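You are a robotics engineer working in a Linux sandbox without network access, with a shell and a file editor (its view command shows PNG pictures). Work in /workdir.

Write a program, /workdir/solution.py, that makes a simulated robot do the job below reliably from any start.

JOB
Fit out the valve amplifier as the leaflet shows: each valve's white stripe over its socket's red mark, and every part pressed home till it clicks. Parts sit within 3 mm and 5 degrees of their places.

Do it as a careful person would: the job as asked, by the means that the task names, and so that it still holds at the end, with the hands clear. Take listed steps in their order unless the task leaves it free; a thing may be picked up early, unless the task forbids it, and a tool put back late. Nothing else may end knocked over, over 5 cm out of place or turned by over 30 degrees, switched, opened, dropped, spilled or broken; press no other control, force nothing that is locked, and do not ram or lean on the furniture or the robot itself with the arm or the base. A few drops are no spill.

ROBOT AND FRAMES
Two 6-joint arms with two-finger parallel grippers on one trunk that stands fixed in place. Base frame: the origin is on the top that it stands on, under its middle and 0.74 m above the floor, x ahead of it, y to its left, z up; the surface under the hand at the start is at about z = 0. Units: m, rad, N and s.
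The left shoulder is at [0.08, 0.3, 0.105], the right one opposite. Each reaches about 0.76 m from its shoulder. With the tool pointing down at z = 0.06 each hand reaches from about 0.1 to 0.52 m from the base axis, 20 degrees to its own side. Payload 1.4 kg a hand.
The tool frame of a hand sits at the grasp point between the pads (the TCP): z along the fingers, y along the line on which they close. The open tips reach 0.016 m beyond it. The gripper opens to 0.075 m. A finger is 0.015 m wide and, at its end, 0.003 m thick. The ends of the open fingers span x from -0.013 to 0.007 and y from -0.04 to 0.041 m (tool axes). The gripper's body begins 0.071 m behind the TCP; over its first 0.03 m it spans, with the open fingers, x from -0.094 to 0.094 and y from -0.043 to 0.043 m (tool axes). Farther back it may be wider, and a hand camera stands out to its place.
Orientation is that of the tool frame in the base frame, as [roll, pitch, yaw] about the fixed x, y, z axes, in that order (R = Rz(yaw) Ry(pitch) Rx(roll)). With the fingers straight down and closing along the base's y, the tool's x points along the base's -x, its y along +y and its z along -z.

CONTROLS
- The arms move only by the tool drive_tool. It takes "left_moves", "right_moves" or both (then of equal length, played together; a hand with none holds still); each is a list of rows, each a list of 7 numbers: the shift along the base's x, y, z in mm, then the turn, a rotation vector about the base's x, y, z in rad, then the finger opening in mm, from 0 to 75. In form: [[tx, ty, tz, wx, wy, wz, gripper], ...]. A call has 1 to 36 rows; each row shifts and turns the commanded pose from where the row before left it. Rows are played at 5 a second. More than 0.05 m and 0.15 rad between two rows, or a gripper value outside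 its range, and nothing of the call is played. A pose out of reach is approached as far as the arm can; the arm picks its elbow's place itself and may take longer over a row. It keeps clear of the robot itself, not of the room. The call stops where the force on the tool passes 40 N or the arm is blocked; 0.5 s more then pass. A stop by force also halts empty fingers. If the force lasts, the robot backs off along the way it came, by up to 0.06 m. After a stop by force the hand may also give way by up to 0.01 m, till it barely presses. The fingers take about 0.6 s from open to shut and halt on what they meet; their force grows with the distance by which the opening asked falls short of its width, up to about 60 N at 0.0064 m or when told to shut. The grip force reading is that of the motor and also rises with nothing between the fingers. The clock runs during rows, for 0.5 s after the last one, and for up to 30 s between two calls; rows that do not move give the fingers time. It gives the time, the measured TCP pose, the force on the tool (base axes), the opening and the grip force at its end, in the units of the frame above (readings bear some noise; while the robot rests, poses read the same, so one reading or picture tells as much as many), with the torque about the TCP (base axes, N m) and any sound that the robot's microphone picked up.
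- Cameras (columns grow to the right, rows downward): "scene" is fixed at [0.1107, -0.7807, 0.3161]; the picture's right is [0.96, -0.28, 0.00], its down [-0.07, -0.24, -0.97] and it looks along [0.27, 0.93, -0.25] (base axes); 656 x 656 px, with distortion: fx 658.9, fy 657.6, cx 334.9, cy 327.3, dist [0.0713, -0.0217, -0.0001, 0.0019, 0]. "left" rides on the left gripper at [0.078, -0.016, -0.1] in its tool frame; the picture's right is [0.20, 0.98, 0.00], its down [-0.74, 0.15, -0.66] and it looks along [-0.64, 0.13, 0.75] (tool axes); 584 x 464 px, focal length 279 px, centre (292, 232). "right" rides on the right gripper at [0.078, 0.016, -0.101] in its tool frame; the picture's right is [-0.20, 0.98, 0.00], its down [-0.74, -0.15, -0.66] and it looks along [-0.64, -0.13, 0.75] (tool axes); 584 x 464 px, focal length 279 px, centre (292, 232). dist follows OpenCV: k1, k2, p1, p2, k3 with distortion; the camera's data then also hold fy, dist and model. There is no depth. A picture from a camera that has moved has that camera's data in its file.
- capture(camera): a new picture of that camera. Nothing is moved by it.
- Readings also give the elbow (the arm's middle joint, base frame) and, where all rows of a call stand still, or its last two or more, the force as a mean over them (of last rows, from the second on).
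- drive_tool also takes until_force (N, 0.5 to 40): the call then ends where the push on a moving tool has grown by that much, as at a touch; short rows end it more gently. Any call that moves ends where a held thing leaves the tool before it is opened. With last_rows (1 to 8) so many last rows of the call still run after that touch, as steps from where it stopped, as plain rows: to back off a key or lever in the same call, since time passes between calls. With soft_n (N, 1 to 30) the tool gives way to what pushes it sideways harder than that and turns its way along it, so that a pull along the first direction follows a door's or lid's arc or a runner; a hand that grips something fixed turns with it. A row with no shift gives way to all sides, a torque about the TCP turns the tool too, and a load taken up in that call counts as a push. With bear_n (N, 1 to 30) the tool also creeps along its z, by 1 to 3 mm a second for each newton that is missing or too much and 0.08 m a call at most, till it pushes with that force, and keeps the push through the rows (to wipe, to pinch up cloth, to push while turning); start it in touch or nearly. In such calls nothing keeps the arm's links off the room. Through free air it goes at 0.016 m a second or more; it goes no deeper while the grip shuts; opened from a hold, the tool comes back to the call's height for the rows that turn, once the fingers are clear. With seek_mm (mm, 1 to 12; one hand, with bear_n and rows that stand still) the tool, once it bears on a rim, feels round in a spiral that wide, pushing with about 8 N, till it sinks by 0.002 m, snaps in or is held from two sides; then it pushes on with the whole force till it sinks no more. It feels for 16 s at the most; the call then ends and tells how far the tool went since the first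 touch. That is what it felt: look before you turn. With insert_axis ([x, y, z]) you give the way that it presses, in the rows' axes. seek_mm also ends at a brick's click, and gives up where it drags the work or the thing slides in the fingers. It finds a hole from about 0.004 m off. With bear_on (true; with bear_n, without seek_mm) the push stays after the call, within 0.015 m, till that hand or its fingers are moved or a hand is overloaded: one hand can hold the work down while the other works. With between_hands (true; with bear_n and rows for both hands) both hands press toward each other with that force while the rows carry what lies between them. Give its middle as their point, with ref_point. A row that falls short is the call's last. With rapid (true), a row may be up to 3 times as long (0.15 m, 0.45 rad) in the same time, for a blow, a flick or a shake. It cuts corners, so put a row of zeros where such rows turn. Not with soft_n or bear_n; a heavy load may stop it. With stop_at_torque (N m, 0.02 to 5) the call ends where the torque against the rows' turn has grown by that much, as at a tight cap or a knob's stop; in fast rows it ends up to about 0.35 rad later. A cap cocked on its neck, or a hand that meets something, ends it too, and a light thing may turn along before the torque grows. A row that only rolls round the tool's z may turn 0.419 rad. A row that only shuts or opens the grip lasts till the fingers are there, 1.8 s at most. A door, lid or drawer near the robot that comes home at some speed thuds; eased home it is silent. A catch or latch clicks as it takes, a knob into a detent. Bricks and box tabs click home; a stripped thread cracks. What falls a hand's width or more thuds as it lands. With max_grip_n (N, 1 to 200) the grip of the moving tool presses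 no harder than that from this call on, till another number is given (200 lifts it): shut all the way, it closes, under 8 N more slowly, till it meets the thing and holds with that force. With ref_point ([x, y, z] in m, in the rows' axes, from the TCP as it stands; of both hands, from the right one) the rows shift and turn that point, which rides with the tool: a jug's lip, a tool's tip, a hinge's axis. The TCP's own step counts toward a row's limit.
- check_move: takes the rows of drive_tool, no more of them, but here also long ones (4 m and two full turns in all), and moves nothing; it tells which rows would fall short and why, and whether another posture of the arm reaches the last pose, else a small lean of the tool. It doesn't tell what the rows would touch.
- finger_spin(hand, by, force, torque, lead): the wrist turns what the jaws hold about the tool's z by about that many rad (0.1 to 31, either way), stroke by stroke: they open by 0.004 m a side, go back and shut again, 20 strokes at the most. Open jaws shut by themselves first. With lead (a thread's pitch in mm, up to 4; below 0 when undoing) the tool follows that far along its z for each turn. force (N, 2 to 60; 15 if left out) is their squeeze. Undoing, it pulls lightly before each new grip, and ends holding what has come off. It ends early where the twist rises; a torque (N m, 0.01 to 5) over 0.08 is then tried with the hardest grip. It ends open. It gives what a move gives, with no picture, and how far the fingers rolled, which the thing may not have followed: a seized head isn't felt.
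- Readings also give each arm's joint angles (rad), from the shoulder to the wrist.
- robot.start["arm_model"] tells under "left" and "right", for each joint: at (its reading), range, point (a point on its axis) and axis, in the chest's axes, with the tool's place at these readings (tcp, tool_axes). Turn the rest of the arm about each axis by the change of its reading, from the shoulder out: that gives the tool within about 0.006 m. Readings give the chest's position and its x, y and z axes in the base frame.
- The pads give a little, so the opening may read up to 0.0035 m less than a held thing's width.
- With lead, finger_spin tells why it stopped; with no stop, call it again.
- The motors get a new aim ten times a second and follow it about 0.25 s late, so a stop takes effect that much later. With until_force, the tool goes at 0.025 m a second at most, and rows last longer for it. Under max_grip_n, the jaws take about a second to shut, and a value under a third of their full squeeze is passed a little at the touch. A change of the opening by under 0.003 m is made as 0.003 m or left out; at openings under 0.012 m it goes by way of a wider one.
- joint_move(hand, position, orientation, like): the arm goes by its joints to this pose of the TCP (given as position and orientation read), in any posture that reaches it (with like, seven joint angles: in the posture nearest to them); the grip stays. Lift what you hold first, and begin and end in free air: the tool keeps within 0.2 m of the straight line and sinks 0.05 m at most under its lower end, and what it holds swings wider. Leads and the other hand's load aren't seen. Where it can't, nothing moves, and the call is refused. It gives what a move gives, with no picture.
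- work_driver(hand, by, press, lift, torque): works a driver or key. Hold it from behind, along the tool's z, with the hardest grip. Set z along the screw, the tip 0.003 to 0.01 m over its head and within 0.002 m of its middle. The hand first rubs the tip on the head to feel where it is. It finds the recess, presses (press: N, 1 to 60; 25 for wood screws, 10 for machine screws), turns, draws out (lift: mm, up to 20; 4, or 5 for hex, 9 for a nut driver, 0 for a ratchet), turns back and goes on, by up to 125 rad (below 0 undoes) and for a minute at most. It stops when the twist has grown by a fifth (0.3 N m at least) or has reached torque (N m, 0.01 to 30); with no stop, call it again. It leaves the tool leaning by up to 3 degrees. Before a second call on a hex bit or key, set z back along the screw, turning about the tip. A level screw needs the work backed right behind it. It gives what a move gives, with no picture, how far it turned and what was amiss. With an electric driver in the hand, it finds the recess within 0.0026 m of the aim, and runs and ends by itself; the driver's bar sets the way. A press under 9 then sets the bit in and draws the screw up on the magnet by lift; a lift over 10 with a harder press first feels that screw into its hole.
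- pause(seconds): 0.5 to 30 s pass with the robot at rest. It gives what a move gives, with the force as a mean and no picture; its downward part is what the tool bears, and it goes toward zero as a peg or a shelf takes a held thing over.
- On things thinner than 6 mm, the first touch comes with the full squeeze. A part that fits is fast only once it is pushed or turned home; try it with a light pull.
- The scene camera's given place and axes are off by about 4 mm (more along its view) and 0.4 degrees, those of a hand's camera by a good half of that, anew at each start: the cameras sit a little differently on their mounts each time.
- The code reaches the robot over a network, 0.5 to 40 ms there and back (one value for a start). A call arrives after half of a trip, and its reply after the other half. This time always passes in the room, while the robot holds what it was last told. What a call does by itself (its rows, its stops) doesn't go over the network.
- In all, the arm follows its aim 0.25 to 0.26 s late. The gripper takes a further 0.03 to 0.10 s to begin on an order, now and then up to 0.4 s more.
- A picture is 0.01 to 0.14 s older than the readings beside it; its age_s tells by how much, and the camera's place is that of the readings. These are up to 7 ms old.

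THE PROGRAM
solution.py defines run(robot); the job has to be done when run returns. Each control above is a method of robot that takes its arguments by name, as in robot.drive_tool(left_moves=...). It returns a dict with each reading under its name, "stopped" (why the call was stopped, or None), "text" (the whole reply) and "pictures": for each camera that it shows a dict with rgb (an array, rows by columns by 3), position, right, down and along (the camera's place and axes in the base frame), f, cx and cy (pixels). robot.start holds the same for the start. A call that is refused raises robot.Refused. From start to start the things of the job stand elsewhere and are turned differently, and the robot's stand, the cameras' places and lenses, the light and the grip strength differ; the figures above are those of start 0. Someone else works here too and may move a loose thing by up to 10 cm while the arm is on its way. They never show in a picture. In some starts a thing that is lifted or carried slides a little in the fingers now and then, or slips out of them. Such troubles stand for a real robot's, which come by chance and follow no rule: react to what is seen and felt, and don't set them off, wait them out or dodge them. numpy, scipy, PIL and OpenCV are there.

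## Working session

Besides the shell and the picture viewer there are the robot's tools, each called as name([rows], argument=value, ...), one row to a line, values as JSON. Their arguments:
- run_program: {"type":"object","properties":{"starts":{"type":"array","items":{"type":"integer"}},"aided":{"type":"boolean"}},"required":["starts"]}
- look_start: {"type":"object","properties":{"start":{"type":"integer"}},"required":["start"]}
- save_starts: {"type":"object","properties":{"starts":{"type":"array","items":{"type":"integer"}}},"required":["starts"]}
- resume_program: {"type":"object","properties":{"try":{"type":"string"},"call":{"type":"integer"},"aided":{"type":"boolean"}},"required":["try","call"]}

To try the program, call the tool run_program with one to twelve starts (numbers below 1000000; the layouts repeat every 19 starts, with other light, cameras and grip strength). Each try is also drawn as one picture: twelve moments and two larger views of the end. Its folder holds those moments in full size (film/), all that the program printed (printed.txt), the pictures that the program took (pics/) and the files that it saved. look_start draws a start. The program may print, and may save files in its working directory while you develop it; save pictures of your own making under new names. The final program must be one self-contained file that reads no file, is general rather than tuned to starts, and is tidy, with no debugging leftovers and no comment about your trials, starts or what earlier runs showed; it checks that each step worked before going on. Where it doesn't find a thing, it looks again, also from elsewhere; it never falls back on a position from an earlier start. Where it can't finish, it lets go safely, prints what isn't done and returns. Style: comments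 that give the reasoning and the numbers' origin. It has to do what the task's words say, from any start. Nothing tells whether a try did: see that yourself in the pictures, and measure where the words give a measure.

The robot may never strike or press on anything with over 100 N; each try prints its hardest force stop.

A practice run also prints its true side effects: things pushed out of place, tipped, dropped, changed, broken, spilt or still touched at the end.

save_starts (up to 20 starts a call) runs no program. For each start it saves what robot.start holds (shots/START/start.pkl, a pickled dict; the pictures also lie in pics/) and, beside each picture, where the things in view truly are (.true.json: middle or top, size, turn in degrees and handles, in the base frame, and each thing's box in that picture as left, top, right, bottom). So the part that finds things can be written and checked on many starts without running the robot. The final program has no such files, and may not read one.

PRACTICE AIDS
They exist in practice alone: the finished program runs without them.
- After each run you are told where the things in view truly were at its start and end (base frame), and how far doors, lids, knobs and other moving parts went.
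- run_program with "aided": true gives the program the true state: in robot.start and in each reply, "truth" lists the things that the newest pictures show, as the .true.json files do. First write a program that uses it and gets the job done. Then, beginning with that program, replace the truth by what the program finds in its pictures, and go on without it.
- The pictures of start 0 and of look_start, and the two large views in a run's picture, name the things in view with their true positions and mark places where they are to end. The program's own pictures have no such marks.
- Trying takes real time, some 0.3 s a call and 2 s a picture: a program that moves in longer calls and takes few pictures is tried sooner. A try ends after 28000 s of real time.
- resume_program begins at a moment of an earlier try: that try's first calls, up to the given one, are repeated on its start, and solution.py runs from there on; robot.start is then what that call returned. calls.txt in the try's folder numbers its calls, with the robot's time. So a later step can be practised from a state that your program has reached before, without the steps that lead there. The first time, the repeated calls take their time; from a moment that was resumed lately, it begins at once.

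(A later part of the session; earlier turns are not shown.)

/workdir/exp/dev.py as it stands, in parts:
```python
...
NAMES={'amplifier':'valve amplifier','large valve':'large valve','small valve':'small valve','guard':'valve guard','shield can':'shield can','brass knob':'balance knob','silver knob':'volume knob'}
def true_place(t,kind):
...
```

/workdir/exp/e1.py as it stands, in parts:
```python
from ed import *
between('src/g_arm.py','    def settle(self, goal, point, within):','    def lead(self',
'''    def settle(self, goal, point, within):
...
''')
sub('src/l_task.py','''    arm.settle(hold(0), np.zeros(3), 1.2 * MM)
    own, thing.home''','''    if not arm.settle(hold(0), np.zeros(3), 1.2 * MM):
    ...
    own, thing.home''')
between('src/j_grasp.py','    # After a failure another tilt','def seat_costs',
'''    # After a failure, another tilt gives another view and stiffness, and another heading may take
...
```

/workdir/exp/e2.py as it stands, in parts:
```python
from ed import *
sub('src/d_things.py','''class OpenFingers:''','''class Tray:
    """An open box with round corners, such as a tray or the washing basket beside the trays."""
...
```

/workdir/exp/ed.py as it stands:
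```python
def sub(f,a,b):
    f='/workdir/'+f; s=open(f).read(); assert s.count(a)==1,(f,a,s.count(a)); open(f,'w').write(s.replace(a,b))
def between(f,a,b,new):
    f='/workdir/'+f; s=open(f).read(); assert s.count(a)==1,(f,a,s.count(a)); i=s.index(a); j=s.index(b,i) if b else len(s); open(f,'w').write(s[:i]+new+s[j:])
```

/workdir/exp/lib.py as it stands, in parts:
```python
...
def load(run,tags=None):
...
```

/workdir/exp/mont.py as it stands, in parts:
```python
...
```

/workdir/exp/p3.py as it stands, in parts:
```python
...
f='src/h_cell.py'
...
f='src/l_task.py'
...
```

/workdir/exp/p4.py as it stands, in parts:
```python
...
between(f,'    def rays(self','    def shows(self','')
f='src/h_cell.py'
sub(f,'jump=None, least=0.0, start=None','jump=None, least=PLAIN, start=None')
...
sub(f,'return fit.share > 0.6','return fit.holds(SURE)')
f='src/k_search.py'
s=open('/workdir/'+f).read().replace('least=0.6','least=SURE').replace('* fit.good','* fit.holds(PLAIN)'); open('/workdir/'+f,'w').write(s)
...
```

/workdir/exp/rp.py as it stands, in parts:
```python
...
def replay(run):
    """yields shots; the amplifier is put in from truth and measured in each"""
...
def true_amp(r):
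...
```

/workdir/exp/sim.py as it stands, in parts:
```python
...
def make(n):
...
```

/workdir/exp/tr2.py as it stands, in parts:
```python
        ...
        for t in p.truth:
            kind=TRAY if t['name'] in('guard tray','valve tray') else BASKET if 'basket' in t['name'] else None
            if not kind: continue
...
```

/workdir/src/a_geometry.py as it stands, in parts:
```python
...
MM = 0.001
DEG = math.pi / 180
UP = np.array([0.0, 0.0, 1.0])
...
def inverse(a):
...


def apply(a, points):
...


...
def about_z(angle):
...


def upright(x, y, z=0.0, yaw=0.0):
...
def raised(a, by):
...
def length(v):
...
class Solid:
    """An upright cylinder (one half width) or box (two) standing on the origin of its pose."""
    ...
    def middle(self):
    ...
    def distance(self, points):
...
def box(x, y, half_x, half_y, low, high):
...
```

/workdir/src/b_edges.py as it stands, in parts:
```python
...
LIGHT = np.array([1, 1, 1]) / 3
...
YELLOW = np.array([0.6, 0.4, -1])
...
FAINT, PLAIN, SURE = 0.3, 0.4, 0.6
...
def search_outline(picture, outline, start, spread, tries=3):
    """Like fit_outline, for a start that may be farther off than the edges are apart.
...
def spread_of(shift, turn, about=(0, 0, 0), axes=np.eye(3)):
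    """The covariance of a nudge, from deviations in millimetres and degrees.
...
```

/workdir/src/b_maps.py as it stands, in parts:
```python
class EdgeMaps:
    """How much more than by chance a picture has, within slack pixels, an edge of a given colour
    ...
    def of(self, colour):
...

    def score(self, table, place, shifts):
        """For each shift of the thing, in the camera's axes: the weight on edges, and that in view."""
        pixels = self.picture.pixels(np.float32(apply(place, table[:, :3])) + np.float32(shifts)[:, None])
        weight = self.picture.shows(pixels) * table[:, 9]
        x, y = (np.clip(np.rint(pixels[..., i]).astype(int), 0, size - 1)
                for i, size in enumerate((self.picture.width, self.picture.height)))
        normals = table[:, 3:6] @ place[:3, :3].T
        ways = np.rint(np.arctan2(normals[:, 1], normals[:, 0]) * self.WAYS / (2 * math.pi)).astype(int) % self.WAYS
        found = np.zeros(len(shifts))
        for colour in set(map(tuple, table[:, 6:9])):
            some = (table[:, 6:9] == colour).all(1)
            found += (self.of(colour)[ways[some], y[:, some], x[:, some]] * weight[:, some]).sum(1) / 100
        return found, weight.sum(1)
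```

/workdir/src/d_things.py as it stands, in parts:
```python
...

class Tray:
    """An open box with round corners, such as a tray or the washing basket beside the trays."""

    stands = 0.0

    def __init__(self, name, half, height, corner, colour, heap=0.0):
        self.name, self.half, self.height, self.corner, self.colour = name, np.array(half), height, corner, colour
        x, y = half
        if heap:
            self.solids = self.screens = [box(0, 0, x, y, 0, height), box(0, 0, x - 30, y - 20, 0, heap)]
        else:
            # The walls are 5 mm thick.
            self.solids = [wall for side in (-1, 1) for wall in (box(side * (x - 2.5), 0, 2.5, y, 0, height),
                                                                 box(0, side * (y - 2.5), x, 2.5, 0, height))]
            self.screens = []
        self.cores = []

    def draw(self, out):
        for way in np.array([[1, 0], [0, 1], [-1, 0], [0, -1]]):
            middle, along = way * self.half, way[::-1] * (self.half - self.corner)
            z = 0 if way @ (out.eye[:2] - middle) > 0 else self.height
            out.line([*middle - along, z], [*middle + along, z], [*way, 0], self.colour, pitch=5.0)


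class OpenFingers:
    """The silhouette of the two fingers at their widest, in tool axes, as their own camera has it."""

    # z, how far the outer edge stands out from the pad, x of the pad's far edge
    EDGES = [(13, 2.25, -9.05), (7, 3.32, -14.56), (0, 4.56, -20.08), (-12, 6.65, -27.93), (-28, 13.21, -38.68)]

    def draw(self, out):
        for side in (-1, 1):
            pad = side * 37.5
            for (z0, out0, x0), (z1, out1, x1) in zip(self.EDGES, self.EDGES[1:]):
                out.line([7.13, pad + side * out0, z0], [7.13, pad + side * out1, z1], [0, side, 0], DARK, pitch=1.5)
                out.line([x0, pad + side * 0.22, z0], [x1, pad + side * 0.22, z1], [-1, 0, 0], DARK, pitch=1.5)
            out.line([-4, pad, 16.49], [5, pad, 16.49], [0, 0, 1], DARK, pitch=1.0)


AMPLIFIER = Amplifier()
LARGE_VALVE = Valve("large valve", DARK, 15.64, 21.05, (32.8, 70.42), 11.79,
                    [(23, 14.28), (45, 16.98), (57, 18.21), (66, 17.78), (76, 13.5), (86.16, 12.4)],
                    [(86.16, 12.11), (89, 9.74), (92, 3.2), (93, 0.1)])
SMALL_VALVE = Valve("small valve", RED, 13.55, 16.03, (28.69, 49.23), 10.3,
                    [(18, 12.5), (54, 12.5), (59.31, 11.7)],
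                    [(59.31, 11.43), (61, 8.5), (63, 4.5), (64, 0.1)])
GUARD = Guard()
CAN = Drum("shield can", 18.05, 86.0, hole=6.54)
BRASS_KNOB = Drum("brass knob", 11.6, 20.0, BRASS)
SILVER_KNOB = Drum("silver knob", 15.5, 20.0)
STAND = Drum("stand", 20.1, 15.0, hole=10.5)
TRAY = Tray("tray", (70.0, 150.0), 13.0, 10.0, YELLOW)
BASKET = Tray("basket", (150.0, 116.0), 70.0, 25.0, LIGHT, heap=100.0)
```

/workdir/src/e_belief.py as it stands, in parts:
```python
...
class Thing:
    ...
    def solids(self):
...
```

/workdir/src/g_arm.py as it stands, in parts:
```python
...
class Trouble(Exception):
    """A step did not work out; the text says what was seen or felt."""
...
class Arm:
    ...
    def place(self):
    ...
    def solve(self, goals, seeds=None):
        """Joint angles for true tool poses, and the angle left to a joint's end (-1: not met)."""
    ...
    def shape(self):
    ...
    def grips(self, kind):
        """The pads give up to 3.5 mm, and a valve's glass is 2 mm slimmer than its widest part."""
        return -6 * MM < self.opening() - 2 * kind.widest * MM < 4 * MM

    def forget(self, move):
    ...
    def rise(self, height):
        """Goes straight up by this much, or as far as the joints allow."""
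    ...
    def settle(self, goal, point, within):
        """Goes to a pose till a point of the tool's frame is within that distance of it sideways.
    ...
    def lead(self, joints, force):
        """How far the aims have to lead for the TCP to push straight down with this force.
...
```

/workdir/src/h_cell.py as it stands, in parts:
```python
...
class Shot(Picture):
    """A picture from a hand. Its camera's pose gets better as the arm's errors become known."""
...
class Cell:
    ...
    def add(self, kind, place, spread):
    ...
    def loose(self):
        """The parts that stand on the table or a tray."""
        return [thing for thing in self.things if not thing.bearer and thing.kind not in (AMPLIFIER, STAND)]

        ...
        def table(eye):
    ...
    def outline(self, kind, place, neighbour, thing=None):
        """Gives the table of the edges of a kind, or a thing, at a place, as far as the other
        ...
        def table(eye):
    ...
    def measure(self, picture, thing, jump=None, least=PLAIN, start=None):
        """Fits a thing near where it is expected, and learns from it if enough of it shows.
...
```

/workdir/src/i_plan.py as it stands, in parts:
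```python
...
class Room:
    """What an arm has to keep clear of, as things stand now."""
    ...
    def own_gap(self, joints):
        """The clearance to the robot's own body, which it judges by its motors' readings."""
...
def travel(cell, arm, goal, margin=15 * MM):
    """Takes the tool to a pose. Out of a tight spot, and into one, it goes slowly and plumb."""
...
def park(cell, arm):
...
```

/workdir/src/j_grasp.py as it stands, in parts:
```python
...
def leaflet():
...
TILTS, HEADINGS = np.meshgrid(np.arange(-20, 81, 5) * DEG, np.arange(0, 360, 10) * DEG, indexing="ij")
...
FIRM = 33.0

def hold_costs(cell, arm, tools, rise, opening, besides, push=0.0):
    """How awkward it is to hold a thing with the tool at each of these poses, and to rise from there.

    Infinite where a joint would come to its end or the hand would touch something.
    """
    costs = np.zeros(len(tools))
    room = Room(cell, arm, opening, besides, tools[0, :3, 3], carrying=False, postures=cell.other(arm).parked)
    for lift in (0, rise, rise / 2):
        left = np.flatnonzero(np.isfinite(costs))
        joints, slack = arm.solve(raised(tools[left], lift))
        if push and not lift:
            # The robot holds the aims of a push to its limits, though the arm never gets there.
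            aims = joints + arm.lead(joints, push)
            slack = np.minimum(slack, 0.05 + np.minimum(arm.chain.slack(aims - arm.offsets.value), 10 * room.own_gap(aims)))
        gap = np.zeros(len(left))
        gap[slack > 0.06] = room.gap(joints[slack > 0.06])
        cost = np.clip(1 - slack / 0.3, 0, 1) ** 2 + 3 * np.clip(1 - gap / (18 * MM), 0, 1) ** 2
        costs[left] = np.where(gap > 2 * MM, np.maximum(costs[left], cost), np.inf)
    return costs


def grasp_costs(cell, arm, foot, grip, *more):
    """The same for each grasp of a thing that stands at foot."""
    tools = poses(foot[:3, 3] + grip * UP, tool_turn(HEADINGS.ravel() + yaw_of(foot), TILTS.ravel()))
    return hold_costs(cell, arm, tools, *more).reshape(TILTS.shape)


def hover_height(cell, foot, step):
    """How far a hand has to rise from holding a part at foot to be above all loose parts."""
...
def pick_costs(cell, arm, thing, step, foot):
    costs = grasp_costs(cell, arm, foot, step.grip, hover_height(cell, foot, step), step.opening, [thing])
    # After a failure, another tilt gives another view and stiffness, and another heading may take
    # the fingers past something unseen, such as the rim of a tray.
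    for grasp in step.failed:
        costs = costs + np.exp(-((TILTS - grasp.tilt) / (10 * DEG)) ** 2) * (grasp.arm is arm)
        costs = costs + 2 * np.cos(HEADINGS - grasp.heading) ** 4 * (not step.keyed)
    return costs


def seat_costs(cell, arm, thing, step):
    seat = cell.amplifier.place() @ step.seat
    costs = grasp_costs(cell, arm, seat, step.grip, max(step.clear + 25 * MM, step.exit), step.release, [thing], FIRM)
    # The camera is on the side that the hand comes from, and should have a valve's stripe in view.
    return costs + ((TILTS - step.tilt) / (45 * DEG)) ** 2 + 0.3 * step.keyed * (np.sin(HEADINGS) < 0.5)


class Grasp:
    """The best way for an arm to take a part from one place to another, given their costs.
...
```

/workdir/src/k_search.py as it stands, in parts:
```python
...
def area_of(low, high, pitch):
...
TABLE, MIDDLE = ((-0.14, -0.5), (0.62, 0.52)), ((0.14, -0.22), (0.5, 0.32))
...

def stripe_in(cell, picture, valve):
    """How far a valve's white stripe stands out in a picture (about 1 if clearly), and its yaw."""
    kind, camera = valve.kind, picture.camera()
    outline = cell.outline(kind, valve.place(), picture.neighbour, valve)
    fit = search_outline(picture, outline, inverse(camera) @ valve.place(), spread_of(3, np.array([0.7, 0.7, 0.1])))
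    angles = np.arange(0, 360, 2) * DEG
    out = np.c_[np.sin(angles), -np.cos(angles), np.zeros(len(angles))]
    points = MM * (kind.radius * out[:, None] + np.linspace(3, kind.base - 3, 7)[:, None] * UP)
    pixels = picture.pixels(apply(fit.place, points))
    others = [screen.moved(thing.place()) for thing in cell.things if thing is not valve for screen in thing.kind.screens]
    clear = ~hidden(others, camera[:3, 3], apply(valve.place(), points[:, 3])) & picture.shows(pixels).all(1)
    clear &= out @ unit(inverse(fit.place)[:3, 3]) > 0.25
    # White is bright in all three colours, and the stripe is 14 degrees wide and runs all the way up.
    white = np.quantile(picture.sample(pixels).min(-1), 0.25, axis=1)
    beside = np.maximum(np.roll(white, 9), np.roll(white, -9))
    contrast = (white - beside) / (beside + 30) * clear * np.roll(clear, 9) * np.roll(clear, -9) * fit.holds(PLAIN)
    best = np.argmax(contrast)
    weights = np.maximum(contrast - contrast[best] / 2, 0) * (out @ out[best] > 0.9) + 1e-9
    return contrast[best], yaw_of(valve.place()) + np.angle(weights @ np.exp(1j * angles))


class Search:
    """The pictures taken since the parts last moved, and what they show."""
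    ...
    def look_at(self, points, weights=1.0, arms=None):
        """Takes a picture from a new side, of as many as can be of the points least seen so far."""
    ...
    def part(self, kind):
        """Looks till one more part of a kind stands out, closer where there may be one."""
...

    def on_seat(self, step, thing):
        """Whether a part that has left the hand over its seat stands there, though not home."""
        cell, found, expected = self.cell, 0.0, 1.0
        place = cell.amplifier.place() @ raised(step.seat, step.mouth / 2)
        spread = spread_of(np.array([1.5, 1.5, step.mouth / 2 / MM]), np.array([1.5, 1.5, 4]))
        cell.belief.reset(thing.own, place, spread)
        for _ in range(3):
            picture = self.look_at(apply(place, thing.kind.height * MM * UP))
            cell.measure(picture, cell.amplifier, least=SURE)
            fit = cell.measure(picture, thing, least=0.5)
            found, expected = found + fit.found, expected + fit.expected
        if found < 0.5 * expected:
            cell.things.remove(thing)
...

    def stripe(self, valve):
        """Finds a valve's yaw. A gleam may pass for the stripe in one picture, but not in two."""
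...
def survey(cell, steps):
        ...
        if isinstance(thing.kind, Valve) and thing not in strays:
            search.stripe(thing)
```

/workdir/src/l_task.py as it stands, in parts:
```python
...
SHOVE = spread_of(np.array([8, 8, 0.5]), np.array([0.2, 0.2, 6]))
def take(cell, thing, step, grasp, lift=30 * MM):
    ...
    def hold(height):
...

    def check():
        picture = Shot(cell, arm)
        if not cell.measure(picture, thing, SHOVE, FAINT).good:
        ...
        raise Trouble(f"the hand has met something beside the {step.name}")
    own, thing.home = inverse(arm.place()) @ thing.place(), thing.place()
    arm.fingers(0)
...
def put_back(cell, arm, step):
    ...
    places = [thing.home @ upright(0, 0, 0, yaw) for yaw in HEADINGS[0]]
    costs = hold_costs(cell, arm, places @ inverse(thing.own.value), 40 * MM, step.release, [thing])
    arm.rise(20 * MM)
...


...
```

```bash
cd /workdir/exp && cat > e3.py <<'EOF'
from ed import *
between('src/d_things.py','class Tray:','class OpenFingers:','''class Tray:
    """An open box with round corners and a rounded underside. heap is the height of what fills it."""

    WALL, FOOT = 5.0, 3.5

    def __init__(self, name, half, height, corner, colour, heap=0.0):
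        self.name, self.half, self.height, self.corner, self.colour = name, np.array(half), height, corner, colour
        x, y, wall = *half, self.WALL / 2
        self.solids = [box(side * (x - wall), 0, wall, y, 0, height) for side in (-1, 1)]
        self.solids += [box(0, side * (y - wall), x, wall, 0, height) for side in (-1, 1)]
        self.screens = self.cores = [box(0, 0, x - 25, y - 20, 0, heap)] * (heap > 0)
        self.solids += self.cores

    def sides(self):
        """For each side, counter-clockwise: the way it faces, and the two ends of its straight part."""
        ways = np.array([[1, 0], [0, 1], [-1, 0], [0, -1]])
        return [(way, [way * self.half + end * way[::-1] * (self.half - self.corner) for end in (-1, 1)]) for way in ways]

    def draw(self, out):
        for way, (a, b) in self.sides():
            z = self.FOOT if way @ (out.eye[:2] - a) > 0 else self.height
            out.line([*a, z], [*b, z], [*way, 0], self.colour, pitch=5.0)


''')
between('src/d_things.py','TRAY = Tray(',None,'''TRAY = Tray("tray", (70.0, 150.0), 12.5, 10.0, YELLOW)
BASKET = Tray("washing basket", (150.0, 116.0), 72.0, 25.0, LIGHT, heap=112.0)
# The parts that are easiest to tell come first, so that they can't be taken for the others.
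PARTS = GUARD, LARGE_VALVE, SMALL_VALVE, CAN, BRASS_KNOB, SILVER_KNOB
''')
between('src/b_maps.py','    def score(self, table, place, shifts):',None,'''    def at(self, points, normals, colour):
        """How much of such an edge there is at points of the camera's frame, and which of them show."""
        pixels = self.picture.pixels(points)
        shows = self.picture.shows(pixels)
        x, y = (np.rint(pixels[..., i] * shows).astype(int) for i in (0, 1))
        ways = np.rint(np.arctan2(normals[..., 1], normals[..., 0]) * self.WAYS / (2 * math.pi)).astype(int)
        return np.array([self.of(colour)[ways % self.WAYS, y, x] * shows / 100, shows])

    def score(self, table, place, shifts):
        """For each shift of the thing, in the camera's axes: the weight on edges, and that in view."""
        out = np.zeros((2, len(shifts)))
        for colour in set(map(tuple, table[:, 6:9])):
            rows = table[(table[:, 6:9] == colour).all(1)]
            points = np.float32(apply(place, rows[:, :3])) + np.float32(shifts)[:, None]
            out += self.at(points, rows[:, 3:6] @ place[:3, :3].T, colour) @ rows[:, 9]
        return out
''')
sub('src/h_cell.py','''thing.kind not in (AMPLIFIER, STAND)]''','''thing.kind in PARTS]''')
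sub('src/k_search.py','''def stripe_in(cell''','''def walls_in(picture, kind, grid, ways):
    """For each way that it may face and each point, what a picture says for a tray's wall there."""
    maps, camera, out = EdgeMaps(picture, 3), picture.camera(), []
    eye = camera[:3, 3]
    for way in ways:
        facing = (eye - grid) @ way > 0
        points = grid + np.where(facing, kind.FOOT, kind.height)[..., None] * MM * UP
        normals = np.cross(points - eye, np.cross(UP, way)) @ camera[:3, :3]
        found, shows = maps.at(apply(inverse(camera), points), normals, tuple(kind.colour))
        out.append((found - 0.2 * shows) * np.minimum(0.35 / length(points - eye), 1) ** 2)
    return np.array(out)


def stripe_in(cell''')
sub('src/k_search.py','''    def on_seat(self''','''    def trays(self, kind, count):
        """Adds up to so many trays of a kind, as far as the pictures taken so far show them."""
        cell, pitch, yaws = self.cell, 5.0, np.arange(0, 180, 2) * DEG
        grid = area_of(np.subtract(TABLE[0], 0.2), np.add(TABLE[1], 0.2), pitch * MM)
        ways = [about_z(angle * DEG)[:, 0] for angle in range(0, 360, 15)]
        walls = sum(walls_in(picture, kind, grid, ways) for picture in self.pictures)
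        scores = np.zeros((len(yaws), *grid.shape[:2]))
        for score, yaw in zip(scores, yaws):
            for quarter, (_, ends) in enumerate(kind.sides()):
                line, ends = np.zeros((81, 81)), np.rint(40 + ends @ about_z(-yaw)[:2, :2] / pitch).astype(int)
                cv2.line(line, *map(tuple, ends[:, ::-1].tolist()), 1.0)
                score += cv2.filter2D(walls[round(yaw / DEG / 15 + 6 * quarter) % 24], -1, line, borderType=cv2.BORDER_CONSTANT)
        for _ in range(count):
            turn, *best = np.unravel_index(np.argmax(scores), scores.shape)
            print(kind.name, grid[tuple(best)], yaws[turn] / DEG, scores.max())
            scores[:, length(grid - grid[tuple(best)]) < 2 * kind.half.min() * MM] = 0
            tray = cell.add(kind, upright(*grid[tuple(best)], yaws[turn]), spread_of(np.array([6, 6, 0.2]), np.array([0.1, 0.1, 2])))

    def on_seat(self''')
EOF
python3 e3.py; cat > tr3.py <<'EOF'
from rp import *
import re
for run in sys.argv[1:]:
    log=open(f'/workdir/runs/{run}/log.txt').read(); hi=int(re.findall(r'#(\d+)',log[:log.index('=====')])[-1])+1
    r,cell,shots=replay(run); amp=cell.amplifier=cell.add(AMPLIFIER,true_amp(r),spread_of(np.array([1,1,0.3]),np.array([0.1,0.1,1])))
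    S=Search(cell); T={}
    for p in shots:
        if p.n>hi: break
        cell.measure(p,amp,least=0.6); S.pictures.append(p)
        for t in p.truth: T[t['name']]=t
    print(run,len(S.pictures),[(k[:7],t['centre'][:2],t['yaw']%180) for k,t in T.items() if k in('guard tray','valve tray','washing basket')])
    t=time.time(); S.trays(TRAY,3); S.trays(BASKET,2); print('%.1f s'%(time.time()-t))
EOF
python3 tr3.py 036_start150 036_start149 036_start162 036_start154 035_start140 035_start143
```

```text
036_start150 10 [('valve t', [0.359, 0.259], 90.0), ('washing', [0.375, -0.528], 0.0), ('guard t', [0.368, -0.237], 101.0)]
tray [0.36 0.26 0.  ] 90.0 150.31625602204255
tray [ 0.365 -0.24   0.   ] 100.0 117.67270948546641
tray [0.5   0.255 0.   ] 90.0 20.841436226499855
washing basket [ 0.38 -0.53  0.  ] 0.0 73.92331404082313
washing basket [0.68  0.125 0.   ] 0.0 26.53972424035537
8.4 s
036_start149 7 [('valve t', [0.359, 0.274], 95.0), ('washing', [0.375, -0.528], 0.0), ('guard t', [0.35, -0.21], 96.0)]
tray [0.36  0.275 0.   ] 94.0 153.39383207062642
tray [ 0.35 -0.21  0.  ] 96.0 79.56821647504452
tray [0.6   0.105 0.   ] 0.0 31.095928216671975
washing basket [0.685 0.14  0.   ] 0.0 30.61813604006518
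washing basket [ 0.375 -0.53   0.   ] 0.0 21.811018482469247
6.6 s
036_start162 11 [('washing', [0.375, -0.428], 0.0), ('valve t', [0.342, 0.374], 99.0), ('guard t', [0.37, -0.145], 90.0)]
tray [ 0.37  -0.145  0.   ] 90.0 202.19734613441437
tray [0.34  0.375 0.   ] 98.0 166.0960185677293
tray [0.595 0.195 0.   ] 0.0 33.071035276249525
washing basket [ 0.37  -0.425  0.   ] 0.0 49.23187345195644
washing basket [0.645 0.195 0.   ] 90.0 43.742962597864945
8.7 s
036_start154 9 [('valve t', [0.343, 0.299], 94.0), ('washing', [0.375, -0.528], 0.0), ('guard t', [0.361, -0.233], 93.0)]
tray [0.345 0.3   0.   ] 94.0 129.45900663183863
tray [ 0.36  -0.235  0.   ] 92.0 102.84393120909792
tray [0.595 0.01  0.   ] 0.0 20.40486155830191
washing basket [ 0.37  -0.535  0.   ] 0.0 51.32308475407251
washing basket [ 0.64  -0.035  0.   ] 90.0 31.082223773703163
7.9 s
035_start140 10 [('washing', [0.375, -0.428], 0.0), ('valve t', [0.362, 0.398], 90.0), ('guard t', [0.37, -0.145], 90.0)]
tray [ 0.37  -0.145  0.   ] 90.0 194.9437486010196
tray [0.36 0.4  0.  ] 90.0 133.88276885029785
tray [ 0.23  -0.145  0.   ] 90.0 36.00572108151778
washing basket [ 0.38 -0.43  0.  ] 0.0 31.201567189733694
washing basket [0.645 0.125 0.   ] 86.0 24.520204985199005
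8.4 s
035_start143 12 [('washing', [0.375, -0.428], 0.0), ('valve t', [0.342, 0.374], 99.0), ('guard t', [0.37, -0.145], 90.0)]
tray [0.34  0.375 0.   ] 98.0 188.1037172928796
tray [ 0.37  -0.145  0.   ] 90.0 159.54721074945334
tray [0.595 0.195 0.   ] 0.0 55.92864046679712
washing basket [0.64 0.19 0.  ] 90.0 68.12458882792508
washing basket [ 0.37  -0.425  0.   ] 0.0 64.4978423705795
9.7 s
```

```bash
cd /workdir/exp && cat > e4.py <<'EOF'
from ed import *
between('src/k_search.py','''        for _ in range(count):
            turn, *best''','    def on_seat(self','''        spread = spread_of(np.array([6, 6, 1]), np.array([0.3, 0.3, 2]))
        for _ in range(count + 2):
            turn, i, k = np.unravel_index(np.argmax(scores), scores.shape)
            place = upright(*grid[i, k], yaws[turn])
            sc = scores.max()
            scores[:, length(grid - grid[i, k]) < 2 * kind.half.min() * MM] = 0
            fits = [search_outline(picture, cell.outline(kind, place, picture.neighbour), inverse(picture.camera()) @ place, spread, 1)
                    for picture in self.pictures]
            found = sum(fit.found for fit in fits)
            print(kind.name, grid[i, k], yaws[turn] / DEG, '%.0f found %.0f share %.2f'%(sc, found, found / sum(fit.expected for fit in fits)), ['%.2f/%.0f'%(f.share,f.found) for f in fits if f.found>10])

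''')
EOF
python3 e4.py; sed -i 's/S.trays(TRAY,3); S.trays(BASKET,2)/S.trays(TRAY,2); S.trays(BASKET,1)/' tr3.py
python3 - <<'EOF'
s=open('/workdir/exp/tr3.py').read()
s=s.replace("    print(run,len","""    allT={(t['name'],round(t['centre'][0],2)):t for t in r.pics[2][2]['truth']+[t for p in S.pictures for t in p.truth]}
    for kind in PARTS:
        for t in allT.values():
            if t['name']==NAMES[kind.name]: cell.add(kind,true_place(t,kind),spread_of(1,0.2))
    print(run,len""")
open('/workdir/exp/tr3.py','w').write(s)
EOF
python3 tr3.py 036_start150 036_start149 036_start162  035_start140 035_start143 036_start141
```

```text
036_start150 10 [('valve t', [0.359, 0.259], 90.0), ('washing', [0.375, -0.528], 0.0), ('guard t', [0.368, -0.237], 101.0)]
tray [0.36 0.26 0.  ] 90.0 150 found 517 share 0.82 ['0.87/101', '0.77/60', '0.83/79', '0.77/78', '0.80/41', '0.84/60', '0.85/97']
tray [ 0.365 -0.24   0.   ] 100.0 118 found 530 share 0.78 ['0.75/104', '0.76/84', '0.87/27', '0.79/24', '0.83/34', '0.84/91', '0.76/100', '0.73/65']
tray [0.5   0.255 0.   ] 90.0 21 found 218 share 0.34 ['0.34/52', '0.21/11', '0.27/15', '0.32/12', '0.34/27', '0.43/46', '0.37/54']
tray [0.38  0.635 0.   ] 90.0 20 found 145 share 0.27 ['0.21/21', '0.28/41', '0.25/38', '0.32/38']
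washing basket [ 0.38 -0.53  0.  ] 0.0 74 found 170 share 0.79 ['0.61/28', '0.96/30', '0.98/32', '0.67/37', '1.00/43']
washing basket [0.68  0.125 0.   ] 0.0 27 found 334 share 0.61 ['0.97/80', '0.35/24', '0.35/21', '0.97/84', '0.92/54', '0.66/56']
washing basket [ 0.08 -0.32  0.  ] 10.0 11 found 58 share 0.34 ['0.34/29', '0.78/28']
12.0 s
036_start149 7 [('valve t', [0.359, 0.274], 95.0), ('washing', [0.375, -0.528], 0.0), ('guard t', [0.35, -0.21], 96.0)]
tray [0.36  0.275 0.   ] 94.0 153 found 502 share 0.83 ['0.87/98', '0.77/49', '0.72/73', '0.78/59', '0.83/51', '0.88/70', '0.92/102']
tray [ 0.35 -0.21  0.  ] 96.0 80 found 364 share 0.75 ['0.71/97', '0.76/92', '0.86/56', '0.74/99', '0.72/20']
tray [0.6   0.105 0.   ] 0.0 31 found 41 share 0.06 []
tray [0.22  0.265 0.   ] 94.0 21 found 163 share 0.46 ['0.61/39', '0.49/15', '0.59/25', '0.16/16', '0.52/12', '0.37/13', '0.67/43']
washing basket [0.685 0.14  0.   ] 0.0 31 found 299 share 0.76 ['0.98/81', '0.72/27', '0.53/18', '0.48/12', '0.89/77', '0.55/48', '0.91/37']
washing basket [ 0.375 -0.53   0.   ] 0.0 22 found 126 share 0.70 ['0.63/30', '0.73/32', '0.74/65']
washing basket [ 0.3  -0.27  0.  ] 6.0 11 found 150 share 0.77 ['0.84/48', '0.84/39', '0.73/18', '0.69/44']
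10.1 s
036_start162 11 [('washing', [0.375, -0.428], 0.0), ('valve t', [0.342, 0.374], 99.0), ('guard t', [0.37, -0.145], 90.0)]
tray [ 0.37  -0.145  0.   ] 90.0 202 found 642 share 0.73 ['0.66/77', '0.71/80', '0.84/76', '0.77/100', '0.68/75', '0.71/98', '0.70/66', '0.83/70']
tray [0.34  0.375 0.   ] 98.0 166 found 583 share 0.76 ['0.83/39', '0.62/49', '0.66/53', '0.83/79', '0.86/62', '0.83/79', '0.64/72', '0.79/47', '0.82/103']
tray [0.595 0.195 0.   ] 0.0 33 found 33 share 0.04 []
tray [ 0.23  -0.145  0.   ] 90.0 32 found 276 share 0.38 ['0.32/36', '0.21/29', '0.59/24', '0.73/48', '0.43/26', '0.48/45', '0.30/43', '0.40/25']
washing basket [ 0.37  -0.425  0.   ] 0.0 49 found 209 share 0.73 ['0.74/57', '0.85/50', '0.74/10', '0.66/20', '1.00/39', '0.54/32']
washing basket [0.645 0.195 0.   ] 90.0 44 found 360 share 0.73 ['0.69/59', '0.70/23', '0.92/31', '0.77/20', '0.95/61', '0.78/57', '0.91/60', '0.59/39']
washing basket [-0.205 -0.035  0.   ] 40.0 12 found 39 share 0.80 ['1.00/39']
13.6 s
035_start140 10 [('washing', [0.375, -0.428], 0.0), ('valve t', [0.362, 0.398], 90.0), ('guard t', [0.37, -0.145], 90.0)]
tray [ 0.37  -0.145  0.   ] 90.0 195 found 675 share 0.83 ['0.81/107', '0.77/64', '0.84/103', '0.90/79', '0.81/120', '0.82/83', '0.89/118']
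tray [0.36 0.4  0.  ] 90.0 134 found 526 share 0.77 ['0.76/44', '0.67/57', '0.56/18', '0.65/33', '0.80/76', '0.87/86', '0.80/64', '0.82/48', '0.83/100']
tray [ 0.23  -0.145  0.   ] 90.0 36 found 287 share 0.47 ['0.40/46', '0.49/19', '0.76/44', '0.61/23', '0.55/51', '0.35/50', '0.44/54']
tray [ 0.38  -0.385  0.   ] 90.0 18 found 32 share 0.09 ['0.11/14', '0.12/16']
washing basket [ 0.38 -0.43  0.  ] 0.0 31 found 125 share 0.68 ['0.68/43', '0.84/12', '1.00/39', '0.51/31']
washing basket [0.645 0.125 0.   ] 86.0 25 found 295 share 0.66 ['0.48/25', '0.45/23', '0.77/51', '0.86/63', '0.44/21', '0.66/57', '0.85/55']
washing basket [0.36  0.445 0.   ] 0.0 18 found 207 share 0.63 ['0.92/41', '0.91/44', '0.84/20', '0.52/27', '0.62/28', '0.69/42']
12.1 s
035_start143 12 [('washing', [0.375, -0.428], 0.0), ('valve t', [0.342, 0.374], 99.0), ('guard t', [0.37, -0.145], 90.0)]
tray [0.34  0.375 0.   ] 98.0 188 found 599 share 0.79 ['0.86/41', '0.84/52', '0.66/52', '0.70/68', '0.83/91', '0.86/58', '0.81/64', '0.81/70', '0.83/103']
tray [ 0.37  -0.145  0.   ] 90.0 160 found 542 share 0.73 ['0.62/72', '0.73/83', '0.93/33', '0.80/104', '0.80/58', '0.70/91', '0.81/40', '0.64/33', '0.70/13', '0.73/16']
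tray [0.595 0.195 0.   ] 0.0 56 found 44 share 0.04 []
tray [0.48  0.395 0.   ] 98.0 26 found 316 share 0.29 ['0.37/27', '0.20/25', '0.22/24', '0.35/51', '0.35/44', '0.31/40', '0.35/50', '0.42/45']
washing basket [0.64 0.19 0.  ] 90.0 68 found 481 share 0.73 ['0.68/57', '0.69/23', '0.63/35', '0.78/20', '0.73/45', '0.62/29', '0.91/69', '0.80/72', '0.52/30', '0.77/49', '0.78/52']
washing basket [ 0.37  -0.425  0.   ] 0.0 64 found 190 share 0.79 ['0.69/50', '0.83/47', '0.94/13', '1.00/30', '0.82/51']
washing basket [-0.195  0.03   0.   ] 26.0 15 found 50 share 0.82 ['1.00/50']
15.2 s
036_start141 10 [('valve t', [0.356, 0.255], 97.0), ('washing', [0.375, -0.528], 0.0), ('guard t', [0.355, -0.256], 97.0)]
tray [0.355 0.255 0.   ] 98.0 181 found 597 share 0.80 ['0.84/111', '0.79/77', '0.74/37', '0.87/77', '0.71/34', '0.81/58', '0.76/110', '0.86/93']
tray [ 0.36  -0.255  0.   ] 96.0 82 found 331 share 0.74 ['0.71/73', '0.60/43', '0.76/76', '0.81/45', '0.86/86']
tray [0.495 0.275 0.   ] 98.0 33 found 285 share 0.31 ['0.33/49', '0.23/17', '0.23/23', '0.35/48', '0.19/19', '0.42/43', '0.27/36', '0.46/50']
tray [0.6   0.045 0.   ] 0.0 31 found 38 share 0.04 []
washing basket [ 0.38  -0.525  0.   ] 0.0 59 found 168 share 0.79 ['0.45/13', '0.85/47', '0.65/24', '1.00/15', '0.94/70']
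washing basket [0.68 0.13 0.  ] 0.0 26 found 356 share 0.64 ['0.57/45', '0.84/29', '0.48/42', '0.51/39', '1.00/62', '0.62/40', '0.89/45', '0.70/14', '0.78/31']
washing basket [0.63  0.685 0.   ] 0.0 16 found 89 share 0.32 ['0.37/14', '0.29/17', '0.42/21', '0.25/17', '0.33/20']
13.1 s
```

```bash
cd /workdir/exp && cat > e5.py <<'EOF'
from ed import *
between('src/k_search.py','    def trays(self, kind, count):','    def on_seat(self','''    def trays(self, kind, spots):
        """Adds the trays of a kind that the pictures show within reach of a hand at these spots."""
        cell, pitch, yaws = self.cell, 5.0, np.arange(0, 180, 2) * DEG
        grid = area_of(spots.min(0)[:2] - 0.45, spots.max(0)[:2] + 0.45, pitch * MM)
        ways = [about_z(angle * DEG)[:, 0] for angle in range(0, 360, 15)]
        walls = sum(walls_in(picture, kind, grid, ways) for picture in self.pictures)
        scores = np.zeros((len(yaws), *grid.shape[:2]))
        for score, yaw in zip(scores, yaws):
            for quarter, (_, ends) in enumerate(kind.sides()):
                line, ends = np.zeros((81, 81)), np.rint(40 + ends @ about_z(-yaw)[:2, :2] / pitch).astype(int)
                cv2.line(line, *map(tuple, ends[:, ::-1].tolist()), 1.0)
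                score += cv2.filter2D(walls[round(yaw / DEG / 15 + 6 * quarter) % 24], -1, line)
        scores *= length(grid[..., None, :] - spots).min(-1) < 0.3
        spread = spread_of(np.array([6, 6, 1]), np.array([0.3, 0.3, 2]))
        for _ in range(5):
            turn, i, k = np.unravel_index(np.argmax(scores), scores.shape)
            place = upright(*grid[i, k], yaws[turn])
            scores[:, length(grid - grid[i, k]) < 0.07] = 0
            # Parts stand in a tray, but nothing else that is known stands in a tray or the basket.
            middles = [solid.middle() * [1, 1, 0] for thing in cell.things for solid in thing.solids()
                       if kind is BASKET or thing.kind not in (*PARTS, STAND)]
            if Solid(raised(place, -0.1), kind.half * MM, 0.2).distance(np.array(middles)).min() < -5 * MM:
                continue
            fits = [search_outline(picture, cell.outline(kind, place, picture.neighbour),
                                   inverse(picture.camera()) @ place, spread, 1) for picture in self.pictures]
            if sum(fit.found for fit in fits) > max(80, SURE * sum(fit.expected for fit in fits)):
                tray = cell.add(kind, place, spread)
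                for picture in self.pictures:
                    cell.measure(picture, tray, least=SURE)

''')
sub('src/k_search.py','''    # The parts that are easiest to tell come first, so that they can't be taken for the others.
    for kind in (GUARD, LARGE_VALVE, SMALL_VALVE, CAN, BRASS_KNOB, SILVER_KNOB):''','''    for kind in PARTS:''')
sub('src/k_search.py','''            search.stripe(thing)
''','''            search.stripe(thing)
    # Only for a knob does the hand go so low that a tray's rim or the basket may be in its way.
    spots = np.array([thing.place()[:3, 3] for thing in cell.loose() if thing.kind in (BRASS_KNOB, SILVER_KNOB)])
    for spot in spots:
        search.look_at(spot + area_of((-0.12, -0.12), (0.12, 0.12), 0.04))
    for kind in (TRAY, BASKET):
        search.trays(kind, spots)
''')
between('src/j_grasp.py','def hold_costs(','def grasp_costs','''def hold_costs(cell, arm, tools, rise, step, besides, push=0.0):
    """How awkward it is to hold a part with the tool at each of these poses, to open the fingers
    and to rise from there. Infinite where a joint would come to its end or the hand would touch.
    """
    costs, opening = np.zeros(len(tools)), step.release if push else step.opening
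    room = Room(cell, arm, opening, besides, tools[0, :3, 3], carrying=False, postures=cell.other(arm).parked)
    for lift, room.opening in ((0, opening), (0, 2 * step.kind.widest * MM), (rise, opening), (rise / 2, opening)):
        left = np.flatnonzero(np.isfinite(costs))
        joints, slack = arm.solve(raised(tools[left], lift))
        if push and not lift:
            # The robot holds the aims of a push to its limits, though the arm never gets there.
            aims = joints + arm.lead(joints, push)
            slack = np.minimum(slack, 0.05 + np.minimum(arm.chain.slack(aims - arm.offsets.value), 10 * room.own_gap(aims)))
        gap = np.zeros(len(left))
        gap[slack > 0.06] = room.gap(joints[slack > 0.06])
        cost = np.clip(1 - slack / 0.3, 0, 1) ** 2 + 3 * np.clip(1 - gap / (18 * MM), 0, 1) ** 2
        costs[left] = np.where(gap > 2 * MM, np.maximum(costs[left], cost), np.inf)
    return costs


''')
sub('src/j_grasp.py','hover_height(cell, foot, step), step.opening, [thing])','hover_height(cell, foot, step), step, [thing])')
sub('src/j_grasp.py','step.exit), step.release, [thing], FIRM)','step.exit), step, [thing], FIRM)')
sub('src/l_task.py','40 * MM, step.release, [thing])','40 * MM, step, [thing])')
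sub('src/g_arm.py','''        """The pads give up to 3.5 mm, and a valve's glass is 2 mm slimmer than its widest part."""
        return -6 * MM < self.opening() - 2 * kind.widest * MM < 4 * MM''','''        """The pads give up to 3.5 mm, and a valve's glass is 2 mm slimmer than its widest part.
        Anything wider means that something else is between them as well."""
        return -6 * MM < self.opening() - 2 * kind.widest * MM < 1.5 * MM''')
between('src/l_task.py','''    def check():
        picture = Shot''','''    own, thing.home''','''    def come_down(height, within=3 * MM):
        if not arm.settle(hold(height), np.zeros(3), within):
            arm.rise(above - height + 20 * MM)
            raise Trouble(f"the hand has met something beside the {step.name}")

    def check():
        picture = Shot(cell, arm)
        if not cell.measure(picture, thing, SHOVE, FAINT).good:
            raise Trouble(f"the {thing.kind.name} is not where it was")
        return picture
    park(cell, cell.other(arm))
    above, arm.order = hover_height(cell, thing.place(), step), step.opening
    travel(cell, arm, hold(above))
    picture = check()
    for other in cell.loose():
        if other is not thing:
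            cell.measure(picture, other)
    come_down(above - 10 * MM)
    come_down(8 * MM)
    check()
    come_down(0, 1.2 * MM)
''')
EOF
python3 e5.py; cat sim2.py | head -60
```

```text
# routes over all layouts: how wild are they?
from sim import *
import lib,time,resource
for n in range(int(sys.argv[1]),19,2):
    cell,T=make(n); out=[]; t=time.time()
    def twist(cell,v,step,angle,g): out.append('tw%d'%round(angle/DEG)); v.own.value=v.own.value@upright(0,0,0,angle)
    def relay(cell,thing,step,picks,seats):
        out.append('relay'); thing.own.value=pose([0.14,-0.05,0])
    lib.twist=twist; lib.relay=relay
    def go(s,goal,pace=0): s.read=s.solve(goal,s.joints())[0][0]
    def follow(s,corners,gap):
        c=np.array([s.read,*corners]); p=s.chain.tool(c)[:,:3,3]; L=length(np.diff(c,axis=0)).sum()/max(length(c[-1]-c[0]),0.5)
        if L>1.35 or p[:,2].max()>0.37: out.append('[%.1f z%.2f]'%(L,p[:,2].max()))
        s.read=c[-1]
    Arm.go=go; Arm.follow=follow
    for step in leaflet():
      try:
        thing,g=choose(cell,step)
        arm=g.arm; helper=cell.other(arm); seat=cell.amplifier.place()@step.seat
        park(cell,helper); foot=thing.place(); arm.order=step.opening
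        hold=lambda h:pose(foot[:3,3]+(step.grip+h)*UP,tool_turn(yaw_of(foot)+g.heading,g.tilt))
        travel(cell,arm,hold(hover_height(cell,foot,step))); arm.go(hold(0))
        thing.bearer,thing.own.value,arm.load=arm,inverse(arm.place())@foot,thing; arm.go(hold(0.03))
        cell.state[arm.side+'_gripper_width']=2*step.kind.widest*MM; arm.order=0
        s=Seating(cell,arm,step,g.put_heading); travel(cell,arm,s.goal(step.clear+0.025)); s.call_helper()
        arm.go(s.goal(0)); arm.load=None
        thing.bearer=cell.amplifier; thing.own.value=step.seat
        cell.state[arm.side+'_gripper_width']=arm.order=step.release; arm.rise(step.exit)
        out.append('%s%.1f t%d%s|'%(g.arm.side[0],g.cost,round(g.tilt/DEG),'' if len(s.eyes)>1 else ' NOH'))
      except Trouble as e: out.append(str(e)); continue
    print(n,' '.join(out),'%.0fs'%(time.time()-t),resource.getrusage(0).ru_maxrss//1000,flush=True)
```

```bash
cd /workdir/exp && cat sim.py | head -40; cat > sim3.py <<'EOF'
from sim import *
import lib,time,json
for n in range(int(sys.argv[1]),19,2):
    cell,T=make(n); t0=time.time()
    seen={}
    for f in glob.glob(f'/workdir/shots/{n}/**/*.true.json',recursive=True):
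        d=json.load(open(f)); d=d if isinstance(d,list) else d.get('things',d)
        for t in d: seen[t['name']]=t
    for k,kind in (('guard tray',TRAY),('valve tray',TRAY),('washing basket',BASKET)):
        cell.add(kind,upright(*seen[k]['centre'][:2],0,seen[k]['yaw']*DEG),spread_of(1,0.2))
    steps=leaflet()
    for step in steps[:6]:
        th=[t for t in cell.loose() if t.kind is step.kind]
        if th: th[0].bearer=cell.amplifier; th[0].own.value=step.seat
    out=[]
    for step in steps[6:]:
        th=[t for t in cell.loose() if t.kind is step.kind]
        if not th: continue
        th=th[0]
        picks={a:pick_costs(cell,a,th,step,th.place()) for a in cell.arms}; seats={a:seat_costs(cell,a,th,step) for a in cell.arms}
        g=min((Grasp(a,picks[a],seats[a],False) for a in cell.arms),key=lambda g:g.cost)
        out.append('%s %s cost %.1f t%d h%d (pick %.1f) minpick %s minseat %s'%(step.name[:3],g.arm.side[0],g.cost,g.tilt/DEG,g.heading/DEG,picks[g.arm][(TILTS==g.tilt)&(HEADINGS==g.heading)][0],['%.1f'%p.min() for p in picks.values()],['%.1f'%p.min() for p in seats.values()]))
    print(n,' | '.join(out),flush=True)
EOF
(python3 sim3.py 0 > ../tmp/s0.txt 2>&1 &); python3 sim3.py 1 > ../tmp/s1.txt 2>&1; sleep 8; sort -n ../tmp/s0.txt ../tmp/s1.txt
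```

```text
from lib import *
from t2 import truth
def say(*a): print(*a)
_d=open('/workdir/exp/dev.py').read(); exec(_d[_d.index('U6='):_d.index('#HOOKS')])
class Fake:
    def __init__(s,n):
        s.start=pickle.load(open(f'/workdir/shots/{n}/start.pkl','rb')); s.truth=truth(n)
        if not any(t['name']=='balance knob' for t in s.truth):
            v=[t for t in s.truth if t['name']=='small valve'][0]; a=(v['yaw']+90)*DEG
            s.truth.append(dict(name='balance knob',centre=[v['centre'][0]-0.075*math.cos(a),v['centre'][1]-0.075*math.sin(a),0.014],foot_top_z=[0.004,0.024],yaw=0))
def make(n):
    cell=Cell(Fake(n)); T=from_truth(cell); cell.amplifier=T[AMPLIFIER][0]
    for v in T[LARGE_VALVE]+T[SMALL_VALVE]: cell.add(STAND,upright(*v.place()[:2,3],0.004),spread_of(0.4,0.2))
    for arm in cell.arms: arm.read=arm.parked[0]
    return cell,T
if __name__=='__main__':
  import time,lib
  for n in range(int(sys.argv[1]),19,2):
    cell,T=make(n); out=[]; t=time.time()
    def twist(cell,v,step,angle,g): out.append('tw%d'%round(angle/DEG)); v.own.value=v.own.value@upright(0,0,0,angle)
    def relay(cell,thing,step,picks,seats):
        out.append('relay(%.1f %.1f)'%(min(p.min() for p in picks.values()),min(p.min() for p in seats.values()))); thing.own.value=pose([0.14,-0.05,0])
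    lib.twist=twist; lib.relay=relay
    for step in leaflet():
        try: thing,g=choose(cell,step)
        except Trouble as e: out.append(str(e)); continue
        arm=g.arm; helper=cell.other(arm); seat=cell.amplifier.place()@step.seat
        goals=np.array([pose(seat[:3,3]+(step.grip+h)*UP,tool_turn(g.put_heading+yaw_of(seat),g.tilt)) for h in (step.clear+0.03,0,step.mouth+0.004)])
        v=side_view(cell,helper,thing,raised(seat,step.mouth+0.004),arm.solve(goals)[0])
        gap=Room(cell,arm,step.release,[thing],seat[:3,3]).gap(arm.solve(goals)[0]).min()
        out.append('%s%.1f t%d g%d%s'%(g.arm.side[0],g.cost,round(g.tilt/DEG),min(gap*1e3,99),'' if v is not None else ' NOH'))
        thing.bearer=cell.amplifier; thing.own.value=step.seat
    print(n,'|'.join(out),'%.0fs'%(time.time()-t),flush=True)
0 bal l cost 1.1 t0 h110 (pick 0.0) minpick ['0.0', '1.6'] minseat ['1.1', '1.5'] | vol l cost inf t-20 h0 (pick inf) minpick ['inf', '0.0'] minseat ['1.1', '1.6']
1 bal l cost 1.7 t-14 h90 (pick 0.0) minpick ['0.0', 'inf'] minseat ['1.6', '2.0'] | vol r cost 1.5 t-10 h180 (pick 0.0) minpick ['2.0', '0.0'] minseat ['1.2', '1.5']
2 bal l cost 2.1 t5 h110 (pick 0.0) minpick ['0.0', '1.2'] minseat ['2.1', '1.4'] | vol r cost 1.5 t-5 h119 (pick 0.0) minpick ['inf', '0.0'] minseat ['1.7', '1.2']
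3 bal l cost 2.2 t5 h70 (pick 0.0) minpick ['0.0', 'inf'] minseat ['2.2', 'inf'] | vol l cost inf t-20 h0 (pick inf) minpick ['1.9', '1.5'] minseat ['1.2', 'inf']
4 bal l cost 1.2 t0 h70 (pick 0.0) minpick ['0.0', 'inf'] minseat ['1.2', '3.5'] | vol l cost inf t-20 h0 (pick inf) minpick ['inf', '0.0'] minseat ['1.5', 'inf']
5 bal l cost 1.2 t0 h70 (pick 0.0) minpick ['0.0', '0.3'] minseat ['1.2', 'inf'] | vol l cost inf t-20 h0 (pick inf) minpick ['inf', '0.6'] minseat ['1.4', 'inf']
6 bal l cost 3.0 t-20 h90 (pick 0.2) minpick ['0.0', 'inf'] minseat ['1.7', '1.5'] | vol r cost 1.8 t-14 h180 (pick 0.0) minpick ['0.0', '0.0'] minseat ['1.8', '1.7']
7 bal l cost 1.7 t-14 h90 (pick 0.0) minpick ['0.0', 'inf'] minseat ['1.5', '1.5'] | vol r cost 1.8 t-14 h310 (pick 0.0) minpick ['0.0', '0.0'] minseat ['2.0', '1.8']
8 bal l cost 1.6 t-10 h0 (pick 0.0) minpick ['0.0', '0.2'] minseat ['1.5', '1.6'] | vol r cost 4.4 t5 h80 (pick 2.1) minpick ['inf', '0.9'] minseat ['1.5', '2.3']
9 bal l cost 2.5 t10 h59 (pick 0.0) minpick ['0.0', 'inf'] minseat ['2.5', '1.2'] | vol r cost 1.5 t-5 h80 (pick 0.0) minpick ['0.8', '0.0'] minseat ['inf', '1.5']
10 bal l cost 1.1 t0 h70 (pick 0.0) minpick ['0.0', 'inf'] minseat ['1.1', '1.5'] | vol l cost 2.2 t10 h110 (pick 0.6) minpick ['0.3', '0.2'] minseat ['1.1', '1.5']
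11 bal l cost 1.7 t-14 h90 (pick 0.0) minpick ['0.0', '0.9'] minseat ['1.5', '1.1'] | vol r cost 1.9 t0 h90 (pick 0.7) minpick ['inf', '0.5'] minseat ['2.6', '1.2']
12 bal l cost 1.1 t0 h70 (pick 0.0) minpick ['0.0', 'inf'] minseat ['1.1', 'inf'] | vol l cost 1.2 t0 h100 (pick 0.1) minpick ['0.0', '0.0'] minseat ['1.1', 'inf']
13 bal l cost 2.6 t-20 h350 (pick 0.3) minpick ['0.0', '0.7'] minseat ['2.0', '1.2'] | vol r cost 2.0 t0 h270 (pick 0.8) minpick ['inf', '0.8'] minseat ['1.6', '1.2']
14 bal l cost inf t-20 h0 (pick 1.3) minpick ['0.0', '1.6'] minseat ['inf', '1.1'] | vol r cost 1.7 t-14 h320 (pick 0.1) minpick ['2.2', '0.0'] minseat ['1.2', '1.6']
15 bal l cost 1.1 t0 h80 (pick 0.0) minpick ['0.0', 'inf'] minseat ['1.1', 'inf'] | vol l cost 1.7 t0 h190 (pick 0.6) minpick ['0.0', '0.0'] minseat ['1.1', 'inf']
16 bal l cost 1.1 t0 h70 (pick 0.0) minpick ['0.0', '0.5'] minseat ['1.1', '1.5'] | vol r cost 4.3 t45 h140 (pick 2.2) minpick ['inf', '0.8'] minseat ['1.2', '1.7']
17 bal l cost 2.4 t10 h100 (pick 0.0) minpick ['0.0', '0.5'] minseat ['2.4', '1.5'] | vol r cost 1.5 t0 h190 (pick 0.0) minpick ['inf', '0.0'] minseat ['inf', '1.5']
18 bal l cost 2.1 t-14 h90 (pick 0.0) minpick ['0.0', '1.6'] minseat ['1.5', '1.5'] | vol l cost inf t-20 h0 (pick inf) minpick ['inf', '2.4'] minseat ['2.1', '1.4']
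```

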